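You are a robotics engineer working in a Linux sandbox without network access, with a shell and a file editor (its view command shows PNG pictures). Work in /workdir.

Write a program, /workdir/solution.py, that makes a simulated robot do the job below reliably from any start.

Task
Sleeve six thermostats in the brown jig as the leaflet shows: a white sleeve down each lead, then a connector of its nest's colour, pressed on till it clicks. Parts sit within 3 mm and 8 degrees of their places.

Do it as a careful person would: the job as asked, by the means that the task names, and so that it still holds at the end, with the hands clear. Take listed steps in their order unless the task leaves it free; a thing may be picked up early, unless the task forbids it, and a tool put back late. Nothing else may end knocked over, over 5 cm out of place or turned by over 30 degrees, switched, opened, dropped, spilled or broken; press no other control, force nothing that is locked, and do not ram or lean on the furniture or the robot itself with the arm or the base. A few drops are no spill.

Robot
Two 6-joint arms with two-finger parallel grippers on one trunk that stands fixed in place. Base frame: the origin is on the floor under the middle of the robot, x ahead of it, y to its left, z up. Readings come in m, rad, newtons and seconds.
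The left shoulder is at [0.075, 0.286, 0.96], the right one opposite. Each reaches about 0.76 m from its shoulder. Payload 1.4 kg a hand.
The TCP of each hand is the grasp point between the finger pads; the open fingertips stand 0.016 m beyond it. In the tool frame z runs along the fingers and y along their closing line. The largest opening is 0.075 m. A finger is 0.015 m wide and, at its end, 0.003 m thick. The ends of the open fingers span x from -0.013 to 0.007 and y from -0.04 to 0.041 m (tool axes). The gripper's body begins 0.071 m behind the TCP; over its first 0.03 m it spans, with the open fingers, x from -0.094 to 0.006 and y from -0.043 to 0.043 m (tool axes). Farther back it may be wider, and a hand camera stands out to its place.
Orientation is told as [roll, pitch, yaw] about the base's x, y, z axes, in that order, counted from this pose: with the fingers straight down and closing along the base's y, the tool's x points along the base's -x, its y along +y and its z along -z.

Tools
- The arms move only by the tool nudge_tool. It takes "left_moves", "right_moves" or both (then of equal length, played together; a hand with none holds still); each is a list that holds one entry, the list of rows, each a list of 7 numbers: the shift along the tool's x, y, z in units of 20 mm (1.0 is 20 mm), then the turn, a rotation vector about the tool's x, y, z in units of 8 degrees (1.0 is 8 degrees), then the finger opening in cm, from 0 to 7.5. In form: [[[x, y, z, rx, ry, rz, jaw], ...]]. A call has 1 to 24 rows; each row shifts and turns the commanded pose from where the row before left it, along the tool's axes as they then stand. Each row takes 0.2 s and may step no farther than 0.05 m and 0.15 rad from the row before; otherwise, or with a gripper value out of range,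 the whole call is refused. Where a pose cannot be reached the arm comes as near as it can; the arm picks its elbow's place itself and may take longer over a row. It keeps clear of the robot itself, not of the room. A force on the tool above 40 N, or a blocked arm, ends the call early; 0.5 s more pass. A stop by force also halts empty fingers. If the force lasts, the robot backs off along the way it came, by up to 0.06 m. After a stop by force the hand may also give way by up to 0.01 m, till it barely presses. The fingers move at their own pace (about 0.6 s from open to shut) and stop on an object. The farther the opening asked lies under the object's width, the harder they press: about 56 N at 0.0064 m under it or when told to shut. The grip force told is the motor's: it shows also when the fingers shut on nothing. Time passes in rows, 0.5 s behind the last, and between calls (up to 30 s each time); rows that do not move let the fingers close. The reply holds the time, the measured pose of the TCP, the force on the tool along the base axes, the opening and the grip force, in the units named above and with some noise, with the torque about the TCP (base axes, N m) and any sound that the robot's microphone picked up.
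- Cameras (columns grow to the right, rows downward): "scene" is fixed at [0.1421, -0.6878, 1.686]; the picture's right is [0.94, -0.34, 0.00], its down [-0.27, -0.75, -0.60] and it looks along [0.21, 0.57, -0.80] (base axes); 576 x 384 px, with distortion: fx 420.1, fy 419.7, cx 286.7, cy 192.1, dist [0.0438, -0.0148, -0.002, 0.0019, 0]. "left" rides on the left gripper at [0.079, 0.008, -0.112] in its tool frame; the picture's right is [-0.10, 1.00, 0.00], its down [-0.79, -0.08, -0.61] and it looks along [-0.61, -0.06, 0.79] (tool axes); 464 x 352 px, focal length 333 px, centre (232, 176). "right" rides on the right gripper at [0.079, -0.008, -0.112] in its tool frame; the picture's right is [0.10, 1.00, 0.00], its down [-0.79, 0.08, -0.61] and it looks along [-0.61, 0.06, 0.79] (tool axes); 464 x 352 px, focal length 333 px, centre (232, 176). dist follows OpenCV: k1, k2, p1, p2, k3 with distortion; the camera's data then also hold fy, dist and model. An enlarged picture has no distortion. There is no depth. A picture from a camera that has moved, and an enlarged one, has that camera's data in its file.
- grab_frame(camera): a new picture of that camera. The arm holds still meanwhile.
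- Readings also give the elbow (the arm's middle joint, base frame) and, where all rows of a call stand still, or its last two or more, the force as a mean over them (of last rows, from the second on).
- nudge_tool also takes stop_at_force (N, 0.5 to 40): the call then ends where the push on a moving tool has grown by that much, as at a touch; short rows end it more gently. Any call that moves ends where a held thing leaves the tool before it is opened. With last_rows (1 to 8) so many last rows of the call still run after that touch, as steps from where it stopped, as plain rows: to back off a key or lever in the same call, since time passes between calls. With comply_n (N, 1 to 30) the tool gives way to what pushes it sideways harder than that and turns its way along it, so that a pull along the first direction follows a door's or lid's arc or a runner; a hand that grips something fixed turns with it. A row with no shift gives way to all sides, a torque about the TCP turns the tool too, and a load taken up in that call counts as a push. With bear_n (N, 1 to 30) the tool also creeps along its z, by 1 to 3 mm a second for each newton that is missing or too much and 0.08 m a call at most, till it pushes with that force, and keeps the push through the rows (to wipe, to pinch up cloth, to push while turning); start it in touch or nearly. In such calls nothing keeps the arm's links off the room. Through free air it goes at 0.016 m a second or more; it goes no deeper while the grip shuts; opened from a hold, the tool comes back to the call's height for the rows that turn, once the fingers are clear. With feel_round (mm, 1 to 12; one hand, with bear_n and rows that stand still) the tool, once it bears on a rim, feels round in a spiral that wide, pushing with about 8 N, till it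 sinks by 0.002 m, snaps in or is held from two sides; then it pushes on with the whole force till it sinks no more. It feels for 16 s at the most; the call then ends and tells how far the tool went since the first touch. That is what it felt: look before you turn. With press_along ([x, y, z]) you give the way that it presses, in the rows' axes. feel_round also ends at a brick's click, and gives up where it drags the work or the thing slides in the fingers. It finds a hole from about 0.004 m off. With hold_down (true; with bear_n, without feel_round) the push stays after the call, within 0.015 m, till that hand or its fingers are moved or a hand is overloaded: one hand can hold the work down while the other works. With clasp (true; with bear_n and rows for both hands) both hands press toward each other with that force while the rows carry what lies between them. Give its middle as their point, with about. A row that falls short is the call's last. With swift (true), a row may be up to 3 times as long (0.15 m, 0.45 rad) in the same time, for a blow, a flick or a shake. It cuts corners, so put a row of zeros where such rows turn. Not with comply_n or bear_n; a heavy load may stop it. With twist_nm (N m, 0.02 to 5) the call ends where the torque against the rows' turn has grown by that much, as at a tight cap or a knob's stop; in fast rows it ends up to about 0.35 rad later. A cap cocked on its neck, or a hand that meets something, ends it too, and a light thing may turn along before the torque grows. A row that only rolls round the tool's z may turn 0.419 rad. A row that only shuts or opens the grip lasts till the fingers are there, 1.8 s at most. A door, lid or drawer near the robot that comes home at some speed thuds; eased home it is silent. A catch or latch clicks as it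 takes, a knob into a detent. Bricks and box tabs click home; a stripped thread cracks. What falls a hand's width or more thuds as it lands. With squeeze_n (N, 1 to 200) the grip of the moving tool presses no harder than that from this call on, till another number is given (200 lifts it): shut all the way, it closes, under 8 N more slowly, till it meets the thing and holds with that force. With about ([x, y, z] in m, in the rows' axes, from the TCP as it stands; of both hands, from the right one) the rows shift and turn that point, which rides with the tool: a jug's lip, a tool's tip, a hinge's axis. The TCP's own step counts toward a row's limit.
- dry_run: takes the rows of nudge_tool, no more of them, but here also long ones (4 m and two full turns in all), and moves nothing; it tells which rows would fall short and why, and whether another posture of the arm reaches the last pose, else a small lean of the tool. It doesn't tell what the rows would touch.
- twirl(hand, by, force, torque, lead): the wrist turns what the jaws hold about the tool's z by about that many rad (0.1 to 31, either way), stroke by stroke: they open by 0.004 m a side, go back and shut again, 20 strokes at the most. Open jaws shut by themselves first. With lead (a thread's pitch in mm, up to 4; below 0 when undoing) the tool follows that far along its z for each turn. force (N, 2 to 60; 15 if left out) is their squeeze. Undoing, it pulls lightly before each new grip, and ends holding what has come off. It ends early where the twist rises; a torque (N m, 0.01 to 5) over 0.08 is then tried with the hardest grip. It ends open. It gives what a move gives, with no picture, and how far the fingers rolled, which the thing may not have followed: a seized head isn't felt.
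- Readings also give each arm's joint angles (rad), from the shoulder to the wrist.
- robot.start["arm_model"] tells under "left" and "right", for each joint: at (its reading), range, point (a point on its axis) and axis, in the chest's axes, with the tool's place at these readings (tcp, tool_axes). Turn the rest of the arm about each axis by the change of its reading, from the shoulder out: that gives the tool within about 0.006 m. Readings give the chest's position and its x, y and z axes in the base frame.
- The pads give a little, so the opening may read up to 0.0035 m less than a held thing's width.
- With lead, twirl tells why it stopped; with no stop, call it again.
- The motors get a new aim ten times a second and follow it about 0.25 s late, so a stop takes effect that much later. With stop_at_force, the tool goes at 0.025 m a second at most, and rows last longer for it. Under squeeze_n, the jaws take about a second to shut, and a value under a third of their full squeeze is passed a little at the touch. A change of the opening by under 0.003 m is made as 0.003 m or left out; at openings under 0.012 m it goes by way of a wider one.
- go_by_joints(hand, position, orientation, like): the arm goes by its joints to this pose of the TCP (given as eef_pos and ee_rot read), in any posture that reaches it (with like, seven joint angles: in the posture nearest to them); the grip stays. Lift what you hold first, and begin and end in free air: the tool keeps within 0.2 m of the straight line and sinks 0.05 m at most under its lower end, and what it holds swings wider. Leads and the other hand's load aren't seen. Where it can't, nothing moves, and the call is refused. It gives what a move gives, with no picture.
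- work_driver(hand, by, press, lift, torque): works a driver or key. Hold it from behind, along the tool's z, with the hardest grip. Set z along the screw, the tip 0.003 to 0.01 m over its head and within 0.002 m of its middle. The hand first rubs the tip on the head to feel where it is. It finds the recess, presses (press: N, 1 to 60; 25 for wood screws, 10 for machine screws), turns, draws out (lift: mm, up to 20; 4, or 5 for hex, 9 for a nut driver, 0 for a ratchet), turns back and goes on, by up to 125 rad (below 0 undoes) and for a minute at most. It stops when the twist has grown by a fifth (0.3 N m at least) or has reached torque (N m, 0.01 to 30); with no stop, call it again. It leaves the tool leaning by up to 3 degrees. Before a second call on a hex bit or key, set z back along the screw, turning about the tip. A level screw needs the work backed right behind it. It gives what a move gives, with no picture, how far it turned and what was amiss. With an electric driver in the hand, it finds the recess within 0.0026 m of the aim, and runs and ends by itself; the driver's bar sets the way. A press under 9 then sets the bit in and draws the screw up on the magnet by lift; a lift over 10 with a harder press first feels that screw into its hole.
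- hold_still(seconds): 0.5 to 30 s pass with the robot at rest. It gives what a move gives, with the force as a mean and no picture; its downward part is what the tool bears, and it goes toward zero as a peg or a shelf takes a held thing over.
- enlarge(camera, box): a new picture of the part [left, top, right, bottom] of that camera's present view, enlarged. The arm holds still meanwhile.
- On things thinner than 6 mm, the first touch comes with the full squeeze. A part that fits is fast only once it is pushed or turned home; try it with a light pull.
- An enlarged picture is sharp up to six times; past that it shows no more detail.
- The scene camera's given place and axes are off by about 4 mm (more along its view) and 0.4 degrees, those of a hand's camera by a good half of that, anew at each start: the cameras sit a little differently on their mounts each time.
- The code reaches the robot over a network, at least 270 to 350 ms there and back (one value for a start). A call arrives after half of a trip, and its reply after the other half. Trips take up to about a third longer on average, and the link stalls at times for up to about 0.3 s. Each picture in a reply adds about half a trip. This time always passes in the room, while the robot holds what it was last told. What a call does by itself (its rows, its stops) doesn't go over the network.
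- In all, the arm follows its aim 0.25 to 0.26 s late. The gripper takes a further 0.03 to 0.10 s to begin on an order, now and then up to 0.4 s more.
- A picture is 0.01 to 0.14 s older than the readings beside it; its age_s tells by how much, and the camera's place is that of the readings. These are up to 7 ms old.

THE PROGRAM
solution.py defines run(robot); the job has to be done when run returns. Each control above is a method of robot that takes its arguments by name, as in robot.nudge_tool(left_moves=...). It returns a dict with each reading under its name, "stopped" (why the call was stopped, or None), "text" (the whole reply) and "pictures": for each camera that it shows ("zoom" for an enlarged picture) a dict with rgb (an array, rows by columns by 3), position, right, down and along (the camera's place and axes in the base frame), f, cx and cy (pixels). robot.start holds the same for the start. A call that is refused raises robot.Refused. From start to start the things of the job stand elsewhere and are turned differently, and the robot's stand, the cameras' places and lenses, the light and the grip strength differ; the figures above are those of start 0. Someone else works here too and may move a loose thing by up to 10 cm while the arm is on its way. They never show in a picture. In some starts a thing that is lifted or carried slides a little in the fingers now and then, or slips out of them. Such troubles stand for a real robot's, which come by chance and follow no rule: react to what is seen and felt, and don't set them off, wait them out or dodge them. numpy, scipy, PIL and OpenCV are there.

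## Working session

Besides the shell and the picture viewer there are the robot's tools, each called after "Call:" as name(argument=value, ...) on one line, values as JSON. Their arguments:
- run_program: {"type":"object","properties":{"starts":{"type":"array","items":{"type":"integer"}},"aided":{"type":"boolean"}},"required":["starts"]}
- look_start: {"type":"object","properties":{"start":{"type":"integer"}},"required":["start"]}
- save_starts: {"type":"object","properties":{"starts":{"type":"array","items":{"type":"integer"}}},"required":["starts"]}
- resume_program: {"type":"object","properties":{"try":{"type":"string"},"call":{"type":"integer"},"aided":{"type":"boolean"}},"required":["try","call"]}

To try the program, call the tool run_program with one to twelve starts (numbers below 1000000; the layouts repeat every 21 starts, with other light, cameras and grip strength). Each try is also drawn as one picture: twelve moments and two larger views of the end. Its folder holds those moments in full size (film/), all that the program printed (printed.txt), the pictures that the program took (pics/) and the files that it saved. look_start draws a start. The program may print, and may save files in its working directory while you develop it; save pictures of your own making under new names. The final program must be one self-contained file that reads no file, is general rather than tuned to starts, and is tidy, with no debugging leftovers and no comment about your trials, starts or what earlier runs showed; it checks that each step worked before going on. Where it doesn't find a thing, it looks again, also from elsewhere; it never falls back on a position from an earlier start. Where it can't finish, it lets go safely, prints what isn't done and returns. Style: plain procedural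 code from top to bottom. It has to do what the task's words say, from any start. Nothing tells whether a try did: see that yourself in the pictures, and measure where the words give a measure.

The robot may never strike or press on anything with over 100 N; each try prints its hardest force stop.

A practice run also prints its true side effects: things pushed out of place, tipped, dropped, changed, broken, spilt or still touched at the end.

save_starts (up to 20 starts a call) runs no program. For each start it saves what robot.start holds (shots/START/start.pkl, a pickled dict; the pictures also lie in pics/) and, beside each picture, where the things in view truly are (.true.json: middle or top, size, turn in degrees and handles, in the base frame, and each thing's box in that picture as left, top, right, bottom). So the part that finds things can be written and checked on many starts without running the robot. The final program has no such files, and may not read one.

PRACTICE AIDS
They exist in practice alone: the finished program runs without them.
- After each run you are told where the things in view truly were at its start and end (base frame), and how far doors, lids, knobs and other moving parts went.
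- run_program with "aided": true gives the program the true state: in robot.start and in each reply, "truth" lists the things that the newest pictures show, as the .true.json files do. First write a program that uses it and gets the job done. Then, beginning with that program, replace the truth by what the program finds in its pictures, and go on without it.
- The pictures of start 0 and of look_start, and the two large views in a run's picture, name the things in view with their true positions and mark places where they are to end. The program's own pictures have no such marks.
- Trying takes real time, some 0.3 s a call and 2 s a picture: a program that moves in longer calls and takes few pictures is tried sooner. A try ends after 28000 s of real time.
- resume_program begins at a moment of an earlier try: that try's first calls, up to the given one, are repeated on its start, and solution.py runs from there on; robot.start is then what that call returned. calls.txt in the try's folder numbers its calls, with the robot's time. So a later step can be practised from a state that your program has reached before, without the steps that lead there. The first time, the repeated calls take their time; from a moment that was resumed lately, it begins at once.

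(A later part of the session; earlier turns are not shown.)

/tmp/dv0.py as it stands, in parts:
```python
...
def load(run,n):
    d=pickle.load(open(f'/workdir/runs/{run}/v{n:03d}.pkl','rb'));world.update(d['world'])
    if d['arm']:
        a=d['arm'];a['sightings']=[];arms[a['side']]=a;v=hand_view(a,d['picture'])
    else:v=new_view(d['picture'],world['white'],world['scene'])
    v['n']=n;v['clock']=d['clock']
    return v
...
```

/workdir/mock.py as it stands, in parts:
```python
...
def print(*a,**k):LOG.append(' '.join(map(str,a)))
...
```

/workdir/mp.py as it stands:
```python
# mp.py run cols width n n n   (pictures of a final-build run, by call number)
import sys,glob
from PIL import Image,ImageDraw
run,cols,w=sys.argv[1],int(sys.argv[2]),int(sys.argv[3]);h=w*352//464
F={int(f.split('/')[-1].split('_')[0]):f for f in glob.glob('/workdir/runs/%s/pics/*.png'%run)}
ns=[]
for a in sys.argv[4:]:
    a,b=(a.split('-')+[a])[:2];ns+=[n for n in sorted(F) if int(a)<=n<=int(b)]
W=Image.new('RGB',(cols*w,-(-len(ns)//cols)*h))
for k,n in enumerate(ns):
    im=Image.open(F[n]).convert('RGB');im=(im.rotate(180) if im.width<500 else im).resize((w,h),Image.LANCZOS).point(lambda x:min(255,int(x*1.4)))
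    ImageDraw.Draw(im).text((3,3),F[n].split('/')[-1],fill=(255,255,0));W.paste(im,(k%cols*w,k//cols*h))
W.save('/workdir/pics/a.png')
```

View /workdir/runs/056_start10511/film.png

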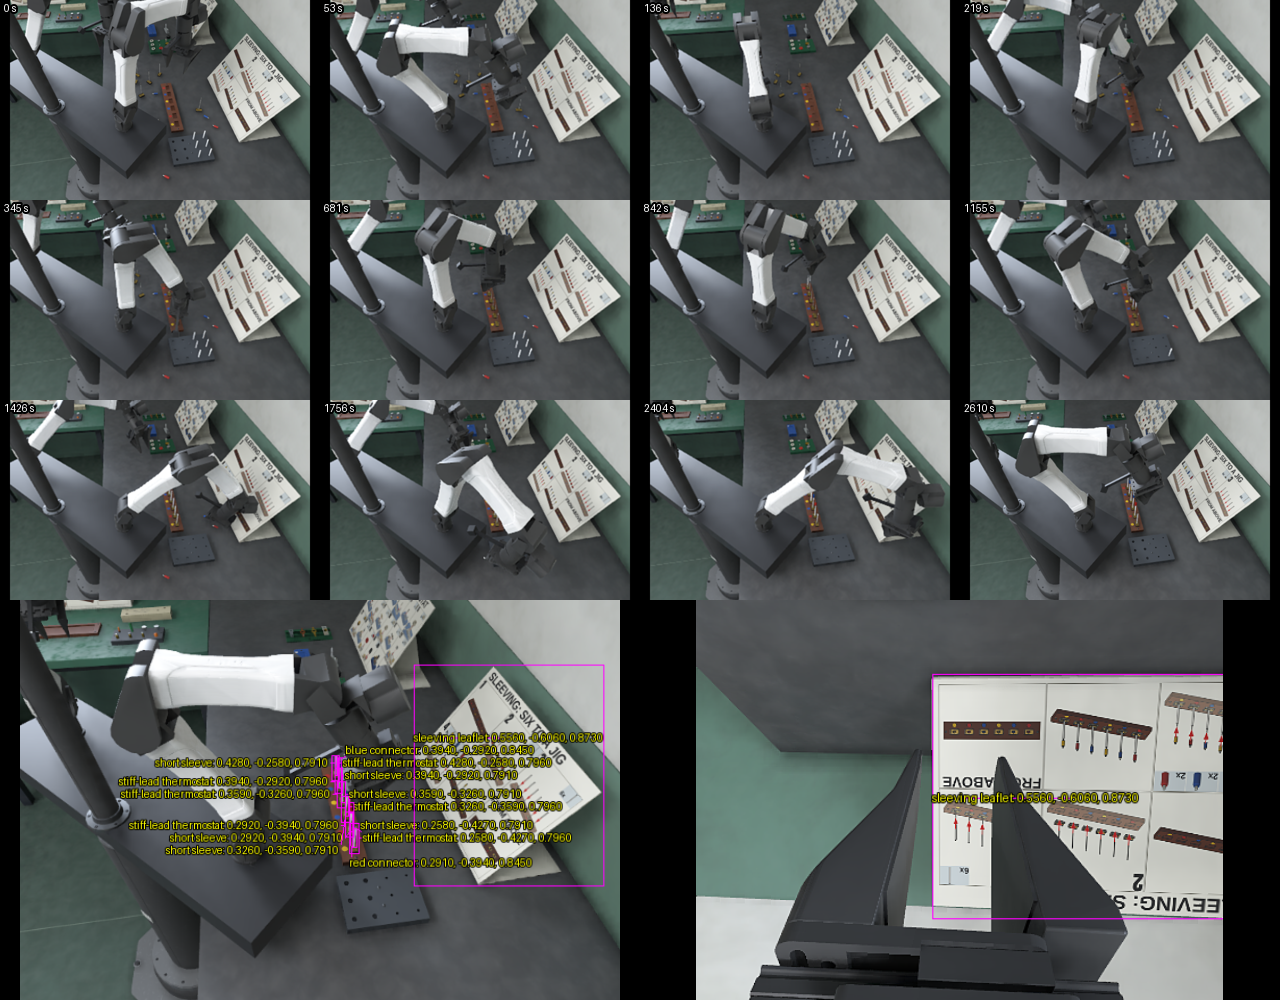

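```bash
cd /workdir && cat > t70.py <<'E'
import glob,json,sys,numpy as np,cv2
from PIL import Image
run=sys.argv[1]
F={int(f.split('/')[-1].split('_')[0]):f for f in glob.glob('/workdir/runs/%s/pics/*.png'%run)}
for n in sorted(F):
    f=F[n]
    try: c=json.load(open(f[:-4]+'.json'))
    except Exception as e: continue
    im=np.array(Image.open(f).convert('RGB'))
    hsv=cv2.cvtColor(im,cv2.COLOR_RGB2HSV)
    m=((hsv[...,0]>17)&(hsv[...,0]<32)&(hsv[...,1]>175)&(hsv[...,2]>60)).astype(np.uint8)
    k,l,st,ce=cv2.connectedComponentsWithStats(m)
    out=[]
    for i in range(1,k):
        d=np.array(c['along'])+np.array(c['right'])*(ce[i][0]-c['cx'])/c['f']+np.array(c['down'])*(ce[i][1]-c['cy'])/c['f']
        if d[2]>-0.3: continue
        t=(0.756-c['position'][2])/d[2]
        p=np.array(c['position'])+t*d
        a=st[i,4]*(t/c['f']*1000)**2
        if 60<a<420 and st[i,4]>12: out.append('(%.0f,%.0f a%.0f)'%(p[0]*1000,p[1]*1000,a))
    if out: print(n,f.split('_')[-1][:-4],' '.join(out))
E
grep -n "^TABLE\|TABLE =" src/*.py | head; python3 t70.py 056_start10511 > /tmp/y.txt; wc -l /tmp/y.txt; head -150 /tmp/y.txt
```

```text
src/00_head.py:22:TABLE = 0.74
167 /tmp/y.txt
0 right (352,-311 a106)
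10 zoom (338,-318 a72) (238,-418 a82)
11 zoom (338,-317 a63) (237,-418 a68)
12 zoom (238,-418 a91)
14 zoom (338,-318 a79)
15 zoom (338,-318 a75) (238,-418 a85)
20 zoom (339,-318 a79)
24 right (349,-312 a100) (224,-354 a291)
28 right (346,-307 a102)
31 right (247,-407 a79) (224,-370 a125) (237,-352 a112)
37 left (216,-394 a270) (348,-335 a82)
40 left (357,-333 a63)
42 left (207,-388 a117)
49 right (341,-304 a103)
54 right (217,-384 a107) (248,-419 a91) (230,-366 a103)
55 zoom (216,-383 a157) (246,-416 a65) (230,-365 a147)
58 right (245,-416 a116) (212,-379 a104) (226,-360 a101)
59 zoom (212,-378 a151) (225,-360 a155)
63 zoom (207,-378 a124) (219,-361 a120)
67 zoom (206,-379 a109) (218,-364 a81)
100 right (243,-415 a117) (220,-349 a125) (350,-318 a65)
101 zoom (220,-349 a158)
104 right (252,-416 a118)
110 right (240,-134 a115)
131 zoom (347,-306 a115)
132 zoom (339,-344 a84)
146 zoom (346,-307 a110)
147 zoom (340,-344 a85)
152 right (347,-307 a126)
153 zoom (347,-307 a142)
180 zoom (350,-312 a70)
181 zoom (344,-328 a98)
195 zoom (350,-312 a68)
196 zoom (344,-326 a121)
200 right (351,-314 a72)
201 zoom (351,-314 a112)
206 right (251,-413 a129)
222 zoom (245,-417 a95)
223 zoom (236,-446 a88)
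228 zoom (246,-417 a95)
229 zoom (237,-446 a88)
240 zoom (246,-417 a92)
241 zoom (237,-446 a88)
245 right (223,-357 a100) (247,-419 a112)
246 zoom (248,-419 a130)
253 right (233,-138 a123)
292 right (831,-600 a145)
299 right (765,-33 a100)
318 zoom (349,-311 a132)
319 zoom (339,-337 a96)
333 zoom (348,-311 a122)
334 zoom (339,-336 a98)
338 right (247,-405 a60) (349,-309 a116)
339 zoom (349,-309 a136)
345 right (765,-39 a135)
365 zoom (245,-416 a133)
366 zoom (230,-453 a79)
371 zoom (245,-415 a134)
372 zoom (231,-453 a78)
387 zoom (245,-415 a132)
388 zoom (231,-453 a80)
392 right (352,-318 a124) (246,-414 a113) (918,-625 a123)
393 zoom (247,-414 a133)
397 right (345,-302 a125)
400 right (347,-307 a122)
401 zoom (347,-307 a141)
403 right (244,-404 a117) (349,-311 a114)
404 zoom (349,-311 a137)
407 right (350,-315 a115) (244,-409 a112) (881,-641 a126)
408 zoom (350,-315 a143)
410 right (352,-319 a126) (245,-414 a105)
411 zoom (246,-414 a126)
413 right (246,-419 a114)
414 zoom (246,-419 a134)
476 right (247,-428 a131)
533 right (346,-303 a109)
614 right (349,-307 a105)
615 zoom (349,-307 a118)
671 right (243,-403 a105) (350,-309 a102)
672 zoom (351,-310 a119)
728 right (352,-313 a111) (245,-407 a93)
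729 zoom (245,-407 a110)
782 right (246,-411 a99)
783 zoom (246,-412 a116)
789 right (342,-304 a86) (228,-329 a104)
862 right (348,-320 a120) (221,-344 a152) (241,-415 a93)
863 zoom (221,-345 a166)
866 zoom (214,-340 a141)
995 right (230,-132 a99)
996 zoom (229,-132 a172)
999 zoom (224,-139 a131)
1013 zoom (223,-139 a122)
1068 right (489,-392 a410)
1109 right (224,-380 a75)
1178 zoom (424,-287 a165) (338,-318 a74)
1179 zoom (338,-318 a75) (238,-418 a85)
1183 zoom (424,-287 a153) (338,-318 a76)
1186 right (210,-378 a111) (248,-418 a98) (479,-249 a289)
1188 right (244,-415 a116) (207,-373 a116)
1189 zoom (207,-373 a161)
1191 right (244,-416 a110) (207,-374 a122)
1192 zoom (207,-373 a162)
1195 zoom (200,-366 a139)
1209 right (406,-365 a267) (874,-631 a127)
1274 right (357,-318 a66) (565,-246 a324)
1275 zoom (357,-317 a88) (567,-244 a392)
1282 right (204,-363 a147) (240,-410 a102)
1283 zoom (204,-363 a166)
1286 right (215,-374 a144) (246,-418 a107)
1287 zoom (214,-375 a170)
1292 zoom (200,-366 a140)
1307 right (200,-394 a128) (246,-417 a104)
1308 zoom (200,-393 a158) (244,-415 a71)
1311 zoom (423,-287 a135) (339,-318 a76)
1312 zoom (338,-318 a74) (238,-418 a84)
1316 zoom (423,-287 a120) (338,-318 a76)
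1319 right (201,-395 a99) (248,-418 a96)
1321 right (348,-314 a61) (443,-253 a396)
1325 right (244,-411 a77) (204,-386 a153) (388,-247 a228)
1328 right (246,-426 a133)
1336 right (418,-183 a306)
1340 right (207,-406 a114) (452,-196 a321)
1361 right (810,-577 a167)
1367 right (745,-615 a194)
1375 right (778,-20 a128)
1379 right (796,-17 a118)
1381 right (794,-5 a182)
1384 zoom (424,-287 a154) (338,-318 a74)
1385 zoom (338,-318 a75) (238,-418 a84)
1390 zoom (424,-288 a140) (339,-318 a79)
1393 right (201,-395 a110) (249,-418 a97) (479,-253 a112)
1395 right (348,-314 a69) (444,-252 a407)
1397 right (246,-427 a64)
1399 right (244,-411 a70) (204,-386 a152) (389,-248 a228)
1402 right (246,-427 a130)
1409 right (419,-182 a306)
1413 right (208,-406 a93) (450,-199 a301)
1433 right (811,-580 a166)
1439 right (745,-616 a202)
1448 right (781,-20 a123)
1452 right (796,-17 a102)
1454 right (794,-5 a177)
1457 zoom (424,-287 a160) (338,-318 a77)
1458 zoom (338,-318 a76) (238,-418 a85)
1462 zoom (424,-288 a147) (339,-318 a79)
1465 right (201,-395 a111) (249,-418 a96)
1467 right (347,-314 a69) (444,-254 a402)
1469 right (246,-426 a62)
1471 right (245,-410 a82) (205,-386 a159) (389,-247 a227)
1474 right (246,-426 a129)
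```

```bash
cd /workdir && python3 mp.py 056_start10511 6 310 54 55 58 59 63 67 100 101 862 863 866-880 1186-1200 1282-1310
```

```text
(no output)
```

View /workdir/pics/a.png

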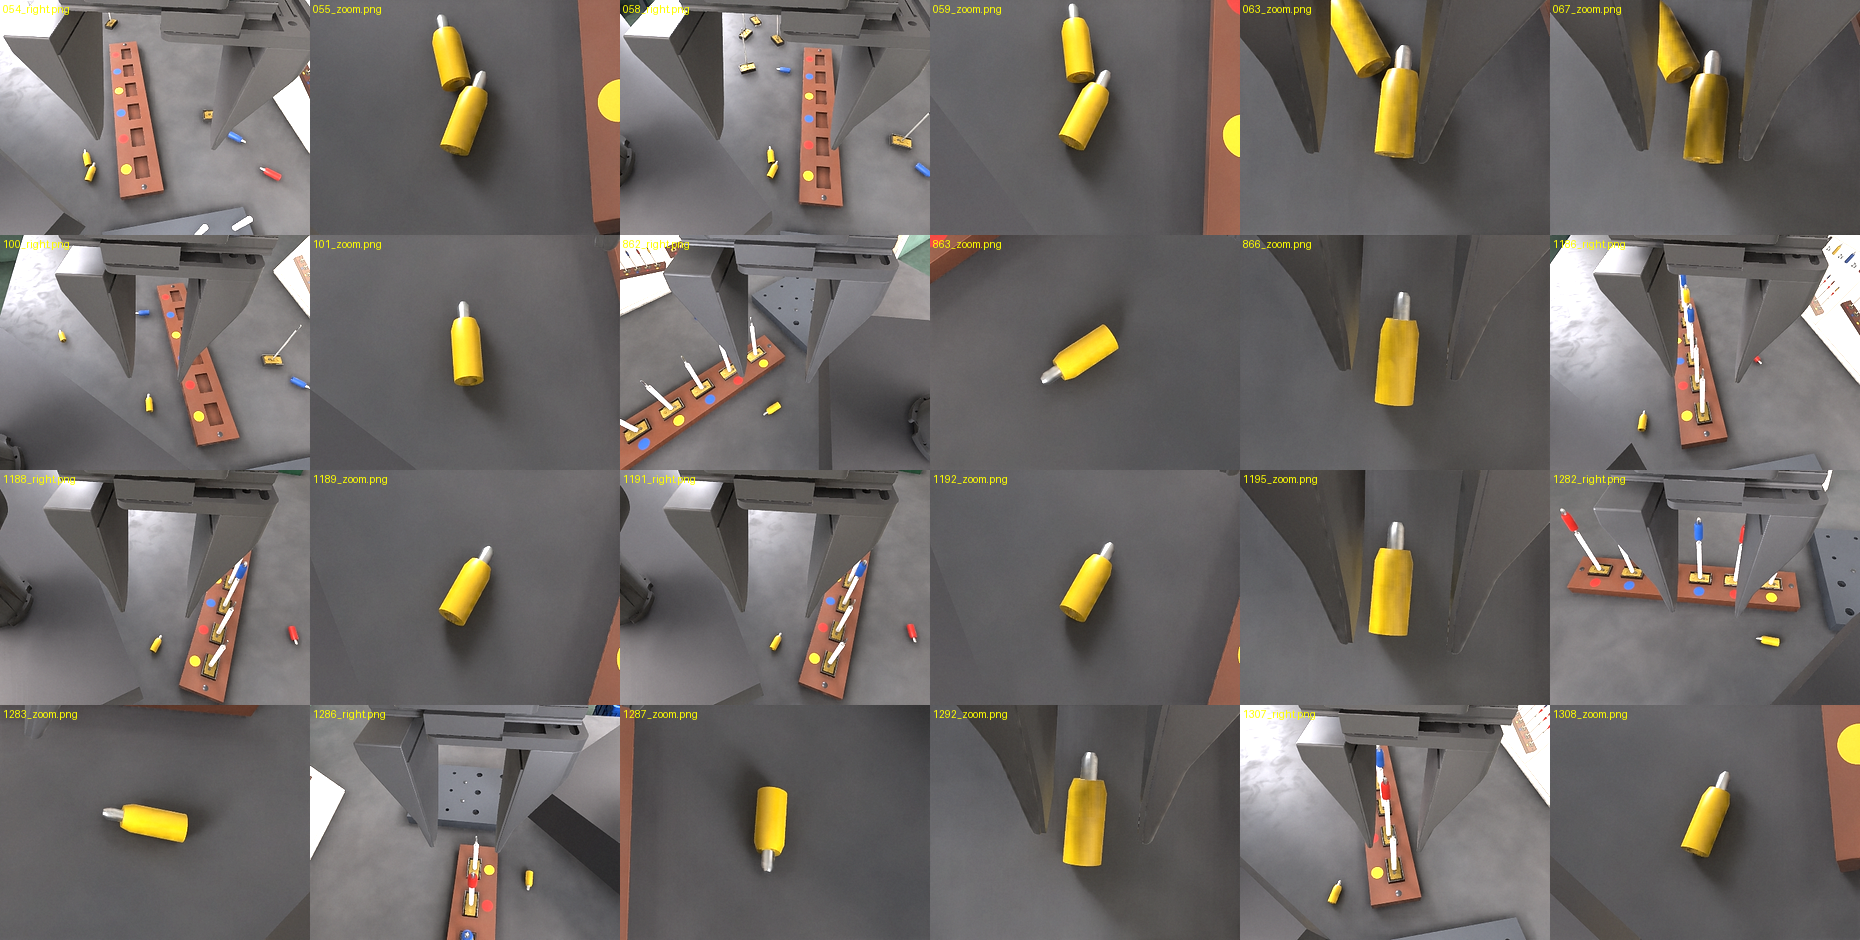

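```bash
cd /workdir && cat src/70_handle.py
```

```text
# ---------------------------------------------------------------- handling

RODS = dict(thermostat=[((0, 0, 9), (0, 0, 93), 2.5),
                        ((-11, 4.5, 4.5), (11, 4.5, 4.5), 4.5), ((-11, -4.5, 4.5), (11, -4.5, 4.5), 4.5)],
            sleeve=[((0, 0, 2), (0, 0, 64), 2.5)],
            connector=[((0, 0, 3.5), (0, 0, 16), 4.5), ((0, 0, 16), (0, 0, 24), 2.2)])


def rods_of(part):
    return [(*placed(part["frame"], np.array([a, b]) * MM), radius * MM) for a, b, radius in RODS[part["kind"]]]


def grip_of(tool, part):
    """A part's frame as the tool has it. A round part is taken to have its x on the side to which the fingers point."""
    inverse = np.swapaxes(tool[1], -1, -2)
    axes = inverse @ part["frame"][1]
    if part["kind"] != "thermostat":
        y = unit(np.cross(axes[..., 2], (1e-3, 0, 1)))
        axes = np.stack([np.cross(y, axes[..., 2]), y, axes[..., 2]], -1)
    return dot((part["frame"][0] - tool[0])[..., None, :], inverse), axes


def tool_for(frame, grip):
    axes = frame[1] @ np.swapaxes(grip[1], -1, -2)
    return frame[0] - dot(axes, grip[0][..., None, :]), axes


def carried(tool, grip):
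    return placed(tool, grip[0]), tool[1] @ grip[1]


def note_grip(arm, part, grip):
    part["held"], part["grip"] = arm["side"], grip
    arm["load"] = np.array([(*point, radius) for a, b, radius in rods_of(dict(part, frame=grip))
                            for point in np.linspace(a, b, int(norm(b - a) / (4 * MM)) + 2)])


def settle(arm, p, axes, within=0.5 * MM, about=None, tries=6):
    """Bring the hand exactly to a nearby pose, against the friction of the joints."""
    about = p if about is None else about
    for _ in range(tries):
        here = tool_pose(arm)
        spin = turn_of(axes @ here[1].T)
        point = placed(here, local((p, axes), about))
        if norm(about - point) < within and norm(spin) < 0.7 * DEG:
            return True
        gain = 0.9 if norm(about - point) > 3 * MM else 0.6
        if step(arm, gain * (about - point), gain * spin * (norm(spin) > 0.5 * DEG), point, rest=1)["stopped"]:
            raise Trouble("the %s hand met something" % arm["side"])
        if norm(arm["aim"][0] - arm["reading"][0]) > 15 * MM:
            log("  settle held up", (arm["aim"][0] - arm["reading"][0]) / MM, arm["force"]) #dbg
            ease_off(arm)
            break
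    return False


def lower(arm, point, goal, drop, pace=1.5 * MM):
    """Lower the hand by drop, keeping a point of it over the goal. Tells whether it came to bear on something.

    A soft posture shows that by lagging behind its command, a stiff one by the force.
    """
    first, lag, forces = placed(tool_pose(arm), point)[2], np.inf, [max(arm["force"][2], 2)]
    for _ in range(int(drop / pace) + 8):
        here = placed(tool_pose(arm), point)
        if first - here[2] > drop - 0.4 * MM:
            return False
        down = min(pace, max(drop - first + here[2], 1 * MM))
        if step(arm, 0.5 * flat(goal - here) - down * UP, rest=1)["stopped"]:
            return True
        behind = arm["reading"][0][2] - arm["aim"][0][2]
        log("   lower", (placed(tool_pose(arm), point) - goal) / MM, behind / MM, arm["force"]) #dbg
        if behind > max(lag, 0.5 * MM) + 3 * MM or arm["force"][2] > max(np.median(forces), 2) + 7:
            return True
        lag = min(lag, behind)
        forces.append(arm["force"][2])
    return True


def ease_off(arm):
    """Take most of the push out of a hand that bears on something."""
    step(arm, arm["reading"][0] - arm["aim"][0], rest=1)


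def wiggle(arm, about, radius, twist):
    """Stir the commanded pose round in a spiral that opens and closes again."""
    p, axes = arm["aim"]
    lever = tool_pose(arm)[0] - about
    poses = []
    for i in range(1, 23):
        size = min(i / 8, 1, (22 - i) / 6)
        spin = yawed(size * twist * np.sin(i * 0.6))
        poses.append((p + size * radius * yawed(i * 0.95)[:, 0] + spin @ lever - lever, spin @ axes))
    return play(arm, poses, 1)


def in_own_view(arm, point):
    return in_picture(camera_of(arm), project(camera_of(arm), point), 25)


def nearer_by_size(view, part):
    """The frame of a lying connector, brought toward the camera if it looks clearly too large for its distance."""
    sight = unit(middle_of(part) - view["pose"][0])
    frame, quality = fit_part([view], part, np.vstack([across_sight(view, part), freedom([15 * MM * sight])]), 1.5 * MM)
    nearer = np.clip((part["frame"][0] - frame[0]) @ sight - 3 * MM, 0, 10 * MM) if quality > 0.93 else 0
    log("  size", (part["frame"][0] - frame[0]) @ sight / MM, quality) #dbg
    return part["frame"][0] - nearer * sight, part["frame"][1]


def line_up(arm, part, grip, above):
    """Look at a part from just before the grasp and bring the fingers exactly round it."""
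    kind, along = part["kind"], 0 if stands(part) else 2
    for _ in range(3):
        before, quality = part["frame"], 0
        if shows_colour(part) and in_own_view(arm, middle_of(part)):
            view = look_closely(arm, middle_of(part), 0.075)
            frame, quality, margin = fit_either_way([unhidden(view, part)], part, across_sight(view, part), 5 * MM)
            if frame[1][:, along] @ before[1][:, along] < 0 and (margin < 0.03 or quality < 0.8) or frame[1][2, 2] < -0.7:
                frame = reversed_frame(dict(part, frame=frame))
            if kind == "thermostat" and frame[0][2] < before[0][2]:
                # The fingers must not come down on the case, so it is taken to be nearer rather than lower.
                sight = middle_of(part) - view["pose"][0]
                frame = (frame[0] + sight * (before[0][2] - frame[0][2]) / sight[2], frame[1])
            if not stands(part) and by_the_jig(part) > 0.1:
                # Far from the jig, the hand's height is least well known.
                frame = nearer_by_size(unhidden(view, part), dict(part, frame=frame))
        if quality < 0.55 and kind != "connector":
            spot, axis = placed(before, local(before, tool_for(before, grip)[0])[2] * UP), before[1][:, 2]
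            view = look_closely(arm, spot, 0.07)
            radius = SLEEVE_RADIUS if kind == "sleeve" else LEAD_RADIUS
            toward_camera = axis if not stands(part) and grip[1][0, 2] > 0 else -axis
            _, aside, quality = find_rod(view, spot + 20 * MM * toward_camera, spot, radius, 7 * MM, 2 * MM)
            frame = (before[0] + aside * across_view(view, spot, -toward_camera), before[1])
        log("  line up", world.get("shots"), (frame[0] - before[0]) / MM if quality else "", quality) #dbg
        if quality < 0.5 and kind == "connector" and out_of_sight(camera_of(arm)["pose"][0], part).any():
            frame = before
        elif quality < 0.5:
            raise Trouble("the %s is not between the fingers" % kind)
        part["frame"] = frame
        if frame[1][:, along] @ before[1][:, along] < np.cos(20 * DEG):
            raise Trouble("the %s lies otherwise than was thought" % kind)
        p, axes = tool_for(frame, grip)
        off = norm(flat(p - tool_pose(arm)[0]))
        settle(arm, p + above * UP, axes, 0.8 * MM, tries=3)
        if off < 3.5 * MM:
            return


def centre_on_hole(arm, sleeve):
    """Bring a sleeve's foot midway between the fingers, by sight: closing off centre would jam it in its hole."""
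    for _ in range(12):
        low, high = placed(sleeve["frame"], np.outer((20, 52), MM * UP))
        view = look_closely(arm, (low + high) / 2, 0.08)
        aside, _, quality = find_rod(view, low, high, SLEEVE_RADIUS, 5 * MM, 2 * MM)
        if quality < 0.6:
            return
        tool, shift = tool_pose(arm), aside * across_view(view, low)
        sleeve["frame"] = (sleeve["frame"][0] + shift, sleeve["frame"][1])
        off = local(tool, low + shift)[1]
        log("  centre", view["n"], off / MM, quality) #dbg
        if abs(off) < 0.6 * MM:
            return
        step(arm, 0.7 * np.clip(off, -2 * MM, 2 * MM) * tool[1][:, 1], rest=1)


def grasp(part, move):
    """Close a hand on a part as planned."""
    arm, grip, (p, axes) = move["arm"], move["grip"], move["pose"]
    part.update(frame=carried((p, axes), grip), tried=part.get("tried", []) + [axes], examined=None)
    arm["jaw"] = move["opening"]
    to_floor = p[2] - floor_under(p + 13 * MM * axes[:, 2]) - tip_depth(axes, move["opening"])
    by_a_wall = clearance(arm, p + 14 * MM * UP, axes, move["opening"], world["parts"])[0][0] < 5 * MM
    arrival, hover = (0, 0) if stands(part) else (30 * MM, 24 * MM) if by_a_wall else (14 * MM, 7 * MM)
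    log("  hover", hover / MM) #dbg
    travel(arm, p + arrival * UP, axes)
    line_up(arm, part, grip, hover)
    if "hole" in part:
        centre_on_hole(arm, part)
    elif not stands(part):
        p, axes = tool_for(part["frame"], grip)
        if lower(arm, np.zeros(3), p, tool_pose(arm)[0][2] - p[2] + (5 * MM if to_floor < 2 * MM else 0)):
            # What the fingertips have touched tells how far along the line of sight the part truly is.
            sight = unit(middle_of(part) - camera_of(arm)["pose"][0])
            higher = tool_pose(arm)[0][2] + 0.5 * MM - p[2] + to_floor
            shift = flat(sight) * higher * sight[2] / (0.25 + sight[2] ** 2) + higher * UP
            log("  touch", shift / MM) #dbg
            ease_off(arm)
            if higher > (6 if by_a_wall else 8) * MM + part.get("leeway", 0):
                # If they stop so high again, it was the bench after all.
                part["leeway"] = 2.5 * MM
                raise Trouble("the fingers came down on something over the %s" % part["kind"])
            part["frame"] = (part["frame"][0] + shift, part["frame"][1])
            settle(arm, p + shift + 0.3 * MM * UP, axes, 1 * MM, tries=2)
    set_jaw(arm, 0)
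    log("shut", part["kind"], arm["opening"] / MM) #dbg
    if not move["width"] - PAD_GIVE < arm["opening"] < move["width"] + 1.5 * MM:
        set_jaw(arm, move["opening"])
        raise Trouble("the fingers did not close on the %s" % part["kind"])
    tool = tool_pose(arm)
    between = placed(part["frame"], local(part["frame"], tool[0])[2] * UP if move["width"] < CONNECTOR_LENGTH else 13 * MM * UP)
    part["frame"] = (part["frame"][0] - local(tool, between)[1] * tool[1][:, 1], part["frame"][1])
    arm["width"], part["origin"] = move["width"], part["frame"]
    note_grip(arm, part, grip_of(tool, part))


def lift(arm, part):
    """Lift a grasped part a little, and see that it has come along and how it sits in the fingers."""
    step(arm, 0.025 * UP, pace=0.004, rest=1)
    lifted = dict(part, frame=carried(tool_pose(arm), part["grip"]))
    if shows_colour(part) and in_own_view(arm, middle_of(lifted)):
        view = unhidden(look_closely(arm, middle_of(lifted), 0.09), part)
        frame, quality = fit_part([view], lifted, across_sight(view, lifted))
        log("  held", view["n"], (frame[0] - lifted["frame"][0]) / MM, quality) #dbg
        if quality > (0.6 if norm(frame[0] - lifted["frame"][0]) < 3 * MM else 0.7):
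            part["frame"] = frame
            note_grip(arm, part, grip_of(tool_pose(arm), part))
        elif part["kind"] == "thermostat" and fit_part([view], part, across_sight(view, part), 5 * MM)[1] > 0.65:
            step(arm, -0.022 * UP, pace=0.004, rest=1)
            let_go(arm, part, part["frame"])
            raise Trouble("the thermostat did not come along")


def let_go(arm, part, frame):
    """Open the fingers as wide as the things round them allow, and rise."""
    part.update(held=None, frame=frame, examined=None, detail=0, stuck=0)
    part.pop("hole", None)
    arm["load"] = None
    p, axes = tool_pose(arm)
    rising = (p + np.outer((3, 15, 35, 60), MM * UP), np.array([axes] * 4))
    set_jaw(arm, max(arm["width"] + np.array([8, 14, 22, 32]) * MM,
                     key=lambda opening: np.minimum(clearance(arm, *rising, opening)[0], 0.012).min() - 0.02 * opening))
    up = way_up(arm, tool_pose(arm), CRUISE)
    if up and way_is_free(arm, up, True):
        follow(arm, up[1:], 10 * MM)


def set_down(arm, part, frame):
    """Put a held part on the bench in this frame."""
    p, axes = tool_for(frame, part["grip"])
    travel(arm, p + 12 * MM * UP, axes)
    settle(arm, p + 6 * MM * UP, axes, 1.2 * MM, tries=3)
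    if lower(arm, part["grip"][0], frame[0], 15 * MM, 2 * MM):
        ease_off(arm)
    let_go(arm, part, frame)
```

```bash
cd /workdir && cat src/30_move.py; sed -n 850,875p runs/056_start10511/calls.txt; for n in 866 1195 1292 999; do cat runs/056_start10511/pics/${n}_zoom.json; echo; done
```

```text
# ---------------------------------------------------------------- moving

# Spread of what makes the true hand differ from its reading: joint offsets, sag of the
# joints under the arm's weight, and the shift and tilt of the arm's foot.
ERROR_SPREAD = np.r_[np.full(6, 1.5 * DEG), np.full(4, 2.0 * DEG), np.full(3, 8 * MM), np.full(2, 0.3 * DEG)]
JOINT_OFFSETS, FOOT_SHIFT = slice(0, 6), slice(10, 13)
SWING_PLAY = 0.15 * DEG
CRUISE = TABLE + 0.135
PAD_GIVE = 3.5 * MM


def error_basis(arm, p, axes):
    """Shift and turn of the hand (6 rows) for each kind of error (columns)."""
    joints = posture(arm, p, axes)[2]
    across = joints["across"]
    hinges = [(UP, arm["base"]), (across, joints["shoulder"]), (across, joints["elbow"]), (across, joints["knuckle"]),
              (joints["pivot"], joints["wrist"]), (axes[:, 2], joints["wrist"])]
    columns = [np.r_[np.cross(axis, p - at), axis] for axis, at in hinges]
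    weight = joints["wrist"] + 0.05 * axes[:, 2]
    columns += [columns[i] * dot(np.cross(weight - hinges[i][1], -UP), hinges[i][0]) / lever
                for i, lever in ((1, 0.5), (2, 0.4), (3, 0.2), (4, 0.2))]
    columns += [np.r_[e, 0, 0, 0] for e in np.eye(3)]
    columns += [np.r_[np.cross(e, p - arm["base"]), e] for e in np.eye(3)[:2]]
    return np.array(columns).T


def pose_error(arm, p, axes):
    basis = error_basis(arm, p, axes)
    return basis @ arm["errors"] + basis[:, 0] * arm["slack"]


def follow_swing(arm, p, axes):
    """The arm trails its first motor by the play of the gear."""
    swing = heading(p + axes @ arm["wrist"] - arm["base"])
    arm["slack"] = np.clip(arm["slack"] - wrap(swing - arm.get("swing", swing)), -SWING_PLAY, SWING_PLAY)
    arm["swing"] = swing


def learn_errors(arm, reading, tool, information):
    """Fit the arm's errors to all the times that its camera saw where the hand truly was; the newest counts most."""
    basis = error_basis(arm, *reading)
    error = np.r_[tool[0] - reading[0], turn_of(tool[1] @ reading[1].T)] - basis[:, 0] * arm["slack"]
    to_camera = np.eye(6)
    to_camera[:3, 3:] = np.cross(np.eye(3), tool[1] @ arm["mount"][0]).T
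    doubt = np.linalg.inv(to_camera.T @ information @ to_camera + np.diag(np.repeat([400.0, 4.0], 3)))
    arm["sightings"] = arm["sightings"][-40:] + [(basis, error, doubt)]
    total, pull = np.diag(1 / ERROR_SPREAD ** 2), np.zeros(len(ERROR_SPREAD))
    for age, (basis, error, doubt) in enumerate(reversed(arm["sightings"])):
        weight = np.linalg.inv(doubt + np.diag(np.repeat([0.5 * MM, 0.15 * DEG], 3) ** 2) * (1 + age))
        total, pull = total + basis.T @ weight @ basis, pull + basis.T @ weight @ error
    arm["errors"] = np.linalg.solve(total, pull)


def true_pose(arm, reading):
    error = pose_error(arm, *reading)
    return reading[0] + error[:3], turn(error[3:]) @ reading[1]


def reading_for(arm, p, axes):
    error = pose_error(arm, p, axes)
    error = pose_error(arm, p - error[:3], turn(-error[3:]) @ axes)
    return p - error[:3], turn(-error[3:]) @ axes


def tool_pose(arm):
    return true_pose(arm, arm["reading"])


def take_readings(reply):
    world["clock"] = reply["clock"]
    for side, arm in arms.items():
        arm["reading"] = (np.array(reply[side + "_eef_pos"]),
                          Rotation.from_euler("xyz", reply[side + "_ee_rot"]).as_matrix() @ TOOL_DOWN)
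        follow_swing(arm, *arm["reading"])
        arm["opening"] = reply[side + "_opening"]
        arm["force"] = np.array(reply[side + "_contact_force"])


def play(arm, poses, rest=0, **options):
    """Send the commanded pose through these poses, told as readings. Returns the last reply."""
    rows = []
    for p, axes in poses:
        rows.append([*local(arm["aim"], p) / 0.02, *turn_of(arm["aim"][1].T @ axes) / (8 * DEG), arm["jaw"] * 100])
        arm["aim"] = (p, axes)
    for p, axes in poses[:-2]:
        follow_swing(arm, p, axes)
    rows += [[0, 0, 0, 0, 0, 0, arm["jaw"] * 100]] * rest
    for first in range(0, len(rows), 24):
        moves = {arm["side"] + "_moves": [np.array(rows[first:first + 24], float).tolist()]}
        try:
            reply = world["robot"].nudge_tool(**moves, **options)
        except world["robot"].Refused as refusal:
            arm["aim"] = arm["reading"]
            raise Trouble("a move was refused: %s" % refusal) from None
        take_readings(reply)
        if reply["stopped"]:
            log("STOPPED", arm["side"], reply["stopped"], arm["force"]) #dbg
            arm["aim"] = arm["reading"]
            break
    if arm["load"] is not None and (arm["opening"] < arm["width"] - PAD_GIVE or "left the tool" in reply["text"]):
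        arm["load"] = None
        raise Trouble("a part slipped out of the %s hand" % arm["side"])
    return reply


def straight(start, goal, pace=0.03, swing=0.12):
    spin = turn_of(goal[1] @ start[1].T)
    count = int(max(norm(goal[0] - start[0]) / pace, norm(spin) / swing)) + 1
    return [(start[0] + t * (goal[0] - start[0]), turn(t * spin) @ start[1]) for t in np.arange(1, count + 1) / count]


def by_joints(arm, start, goal):
    shift = arm["errors"][FOOT_SHIFT]
    first, last = (posture(arm, p - shift, axes)[0] for p, axes in (start, goal))
    count = 2
    while True:
        poses = [pose_at(arm, first + t * (last - first)) for t in np.linspace(0, 1, count + 1)]
        poses = [(p + shift, axes) for p, axes in poses]
        excess = max(max(norm(b[0] - a[0]) / 0.04, norm(turn_of(b[1] @ a[1].T)) / 0.14) for a, b in zip(poses, poses[1:]))
        if excess <= 1:
            return poses[1:]
        count = int(count * excess) + 1


def stacked(poses):
    return np.array([pose[0] for pose in poses]), np.array([pose[1] for pose in poses])


def way_up(arm, pose, height):
    """Poses from this one on till all of the hand is above the height: straight up, then drawn in, leant and turned if the
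    joints need that. None if the hand cannot get so high."""
    p, axes = pose
    out, least = unit(flat(p - arm["base"])), min(0.06, joint_room(arm, p, axes) - 0.001)
    for twists in ([0], [-30, -15, -7, 7, 15, 30]):
        choices = np.array(combinations(np.arange(0, 0.21, 0.02), np.arange(-30, 41, 10) * DEG, np.array(twists) * DEG))
        pulls, leans, twists = choices[:, np.argsort((1, 0.1, 0.1) @ abs(choices), kind="stable")]
        turned = turn(np.outer(leans, np.cross(out, UP))) @ turn(np.outer(twists, UP)) @ axes
        points = p - np.outer(pulls, out)
        points[:, 2] += np.maximum(height - lowest_point(arm, points, turned), 0)
        good = np.flatnonzero(joint_room(arm, points, turned) > least)
        if len(good):
            upright = straight(pose, (flat(p) + points[good[0], 2] * UP, axes), 0.02)
            poses = [pose] + upright[:np.cumprod(joint_room(arm, *stacked(upright)) > least).sum()]
            return poses + straight(poses[-1], (points[good[0]], turned[good[0]]), 0.02)
    return None


def way_is_free(arm, poses, tight):
    """The way must keep its distance, less of it if tight; it may be about as close to things as its two ends are."""
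    p, axes = stacked(poses)
    p, axes = np.vstack([p, (p[1:] + p[:-1]) / 2]), np.vstack([axes, axes[1:]])
    ends = [0, len(poses) - 1]
    room = joint_room(arm, p, axes)
    if room.min() < min(0.02, room[ends].min() - (0.03 if tight else 0.001)):
        return False
    wanted, slack = ((1 * MM, 3 * MM), 4 * MM) if tight else ((6 * MM, 10 * MM), 1 * MM)
    return all(gaps.min() > min(least, gaps[ends].min() - slack) for gaps, least in zip(clearance(arm, p, axes, arm["jaw"]), wanted))


def find_way(arm, goal, tight=False):
    """The legs of a free way, each its poses and how exactly it has to end; None if there is no such way.

    The rise is a leg of its own: rows count from the command, and a hand that bears on something is bent away from that.
    """
    start = tool_pose(arm)
    if norm(goal[0] - start[0]) < 0.07 and norm(turn_of(goal[1] @ start[1].T)) < 0.5:
        if way_is_free(arm, [start] + straight(start, goal, 0.01), False):
            return [(straight(start, goal), 10 * MM)]
    swings = [posture(arm, *pose)[0][0] for pose in (start, goal)]
    tucked = [[], [pose_at(arm, [np.mean(swings), 0.1, 1.5, 1.0, 0, 0])],
              [pose_at(arm, [swing, -0.4, 1.8, 1.0, 0, 0]) for swing in swings]]
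    for between in tucked:
        for height in CRUISE + np.array([15, 40, 0, 100]) * MM:
            up, down = way_up(arm, start, height), way_up(arm, goal, height)
            if up is None or down is None:
                continue
            stops = [up[-1]] + between + [down[-1]]
            middle = sum((by_joints(arm, a, b) for a, b in zip(stops, stops[1:])), [])
            high = lowest_point(arm, *stacked(middle)).min() > min(height - 12 * MM, CRUISE + 3 * MM)
            if high and way_is_free(arm, up + middle + down[::-1], tight):
                rises, sinks = (int(norm(way[-1][0] - way[0][0]) > 5 * MM) for way in (up, down))
                return [(up[1:], 12 * MM)] * rises + [(middle, (4 if sinks else 10) * MM)] + [(down[-2::-1], 4 * MM)] * sinks
    return None


def follow(arm, poses, within):
    """Go through poses and come to rest near the last one."""
    start, goal = tool_pose(arm), poses[-1]
    for _ in range(4):
        arm["aim"] = arm["reading"]
        readings = [arm["aim"]]
        for pose in poses:
            readings += straight(readings[-1], reading_for(arm, *pose), 0.048, 0.148)
        reply = play(arm, readings[1:-1] + straight(readings[-2], readings[-1], 0.008, 0.05), 1)
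        if reply["stopped"]:
            raise Trouble("the %s arm was stopped on its way" % arm["side"])
        here, poses, barred = tool_pose(arm), [goal], "robot's body" in reply["text"]
        if norm(goal[0] - here[0]) < within and norm(turn_of(goal[1] @ here[1].T)) < 2 * DEG:
            return
        if barred and norm(goal[0] - here[0]) > 0.03:
            break
    log("off goal", arm["side"], (goal[0] - here[0]) / MM, turn_of(goal[1] @ here[1].T) / DEG) #dbg
    if norm(goal[0] - here[0]) > 2 * within:
        if barred and norm(here[0] - start[0]) < 0.03:
            # A hand that is caught at the robot's own body gets free by moving away from it.
            arm["aim"] = arm["reading"]
            step(arm, 12 * MM * unit(flat(here[0] - arm["base"])), rest=1)
        raise Trouble("the %s arm did not get to its goal" % arm["side"])


def travel(arm, p, axes):
    """Take the hand to a pose through free air, over the top of the things on the bench."""
    other = other_arm(arm)
    may_yield = not arm["parking"] and other["load"] is None
    for swing in [None] + [swing for swing in PARKING_SWINGS if may_yield and swing > other["parked"]]:
        if swing and not attempt(park, other, swing):
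            # This arm may be what hems the other one in.
            park(arm)
            park(other, swing)
        last_try = not may_yield or other["parked"] >= PARKING_SWINGS[-1]
        if arms_gap(arm, p, axes, arm["jaw"], other, tool_pose(other))[0] > (0.012 if last_try else 0.025):
            legs = find_way(arm, (p, axes)) or (last_try or other["parked"]) and find_way(arm, (p, axes), True)
            if legs:
                arm.update(parked=0, hemmed_in=0)
                for leg in legs:
                    follow(arm, *leg)
                return
    arm["hemmed_in"] += 1
    here = tool_pose(arm)
    if arm["hemmed_in"] > 1 and lowest_point(arm, *here)[0] < CRUISE - 0.01:
        # A hand that time after time finds no way out goes up as it came down, however close that is.
        follow(arm, (way_up(arm, here, CRUISE) or [here, (here[0] + 0.03 * UP, here[1])])[1:], 10 * MM)
    raise Trouble("no free way for the %s arm" % arm["side"])


def park(arm, swing=PARKING_SWINGS[0]):
    """Fold the arm up to its own side, out of the way of the other one and of the scene camera."""
    if arm["parked"] == swing:
        return
    arm["parking"] = True
    try:
        travel(arm, *parked_pose(arm, swing))
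    finally:
        arm["parking"] = False
    arm["parked"] = swing


def step(arm, shift=np.zeros(3), spin=np.zeros(3), about=None, pace=0.01, rest=0, **options):
    """Shift the commanded pose, and turn it about a point."""
    p, axes = arm["aim"]
    lever = np.zeros(3) if about is None else tool_pose(arm)[0] - about
    goal = (p + shift + turn(spin) @ lever - lever, turn(spin) @ axes)
    return play(arm, straight(arm["aim"], goal, pace), rest, **options)


def set_jaw(arm, opening, **options):
    arm["jaw"] = opening
    return play(arm, [], 1, **options)
850 1466.2 s nudge_tool
851 1466.5 s enlarge
852 1467.1 s enlarge
853 1468.7 s nudge_tool
854 1470.0 s nudge_tool
855 1471.2 s nudge_tool
856 1472.5 s nudge_tool
857 1473.8 s nudge_tool
858 1475.0 s nudge_tool
859 1476.3 s nudge_tool
860 1477.6 s nudge_tool
861 1478.8 s nudge_tool
862 1480.1 s nudge_tool
863 1481.4 s nudge_tool
864 1481.8 s enlarge
865 1482.3 s enlarge
866 1484.6 s nudge_tool
867 1484.9 s enlarge
868 1487.1 s nudge_tool
869 1487.5 s enlarge
870 1489.8 s nudge_tool
871 1490.2 s enlarge
872 1491.6 s nudge_tool
873 1492.9 s nudge_tool
874 1494.2 s nudge_tool
875 1495.4 s nudge_tool
{"position": [0.2105, -0.3128, 0.9048], "right": [-0.6677, 0.7285, -0.1534], "down": [0.7371, 0.6757, 0.0005], "along": [0.104, -0.1128, -0.9881], "f": 1050.9, "cx": 224.1, "cy": 272.3, "age_s": 0.033}
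{"position": [0.1916, -0.3445, 0.9048], "right": [-0.6239, 0.7655, -0.1577], "down": [0.7751, 0.6318, 0.0005], "along": [0.1, -0.1219, -0.9875], "f": 1055.8, "cx": 222.5, "cy": 215.6, "age_s": 0.048}
{"position": [0.1983, -0.3401, 0.9028], "right": [-0.6445, 0.7489, -0.1543], "down": [0.7583, 0.6518, -0.0042], "along": [0.0975, -0.1197, -0.988], "f": 1037.1, "cx": 219.5, "cy": 280.4, "age_s": 0.026}
{"position": [0.2274, -0.1453, 0.9068], "right": [-0.901, 0.4309, 0.0499], "down": [0.4335, 0.8896, 0.1437], "along": [0.0176, 0.1511, -0.9883], "f": 1036.8, "cx": 242.9, "cy": 292.8, "age_s": 0.044}
```

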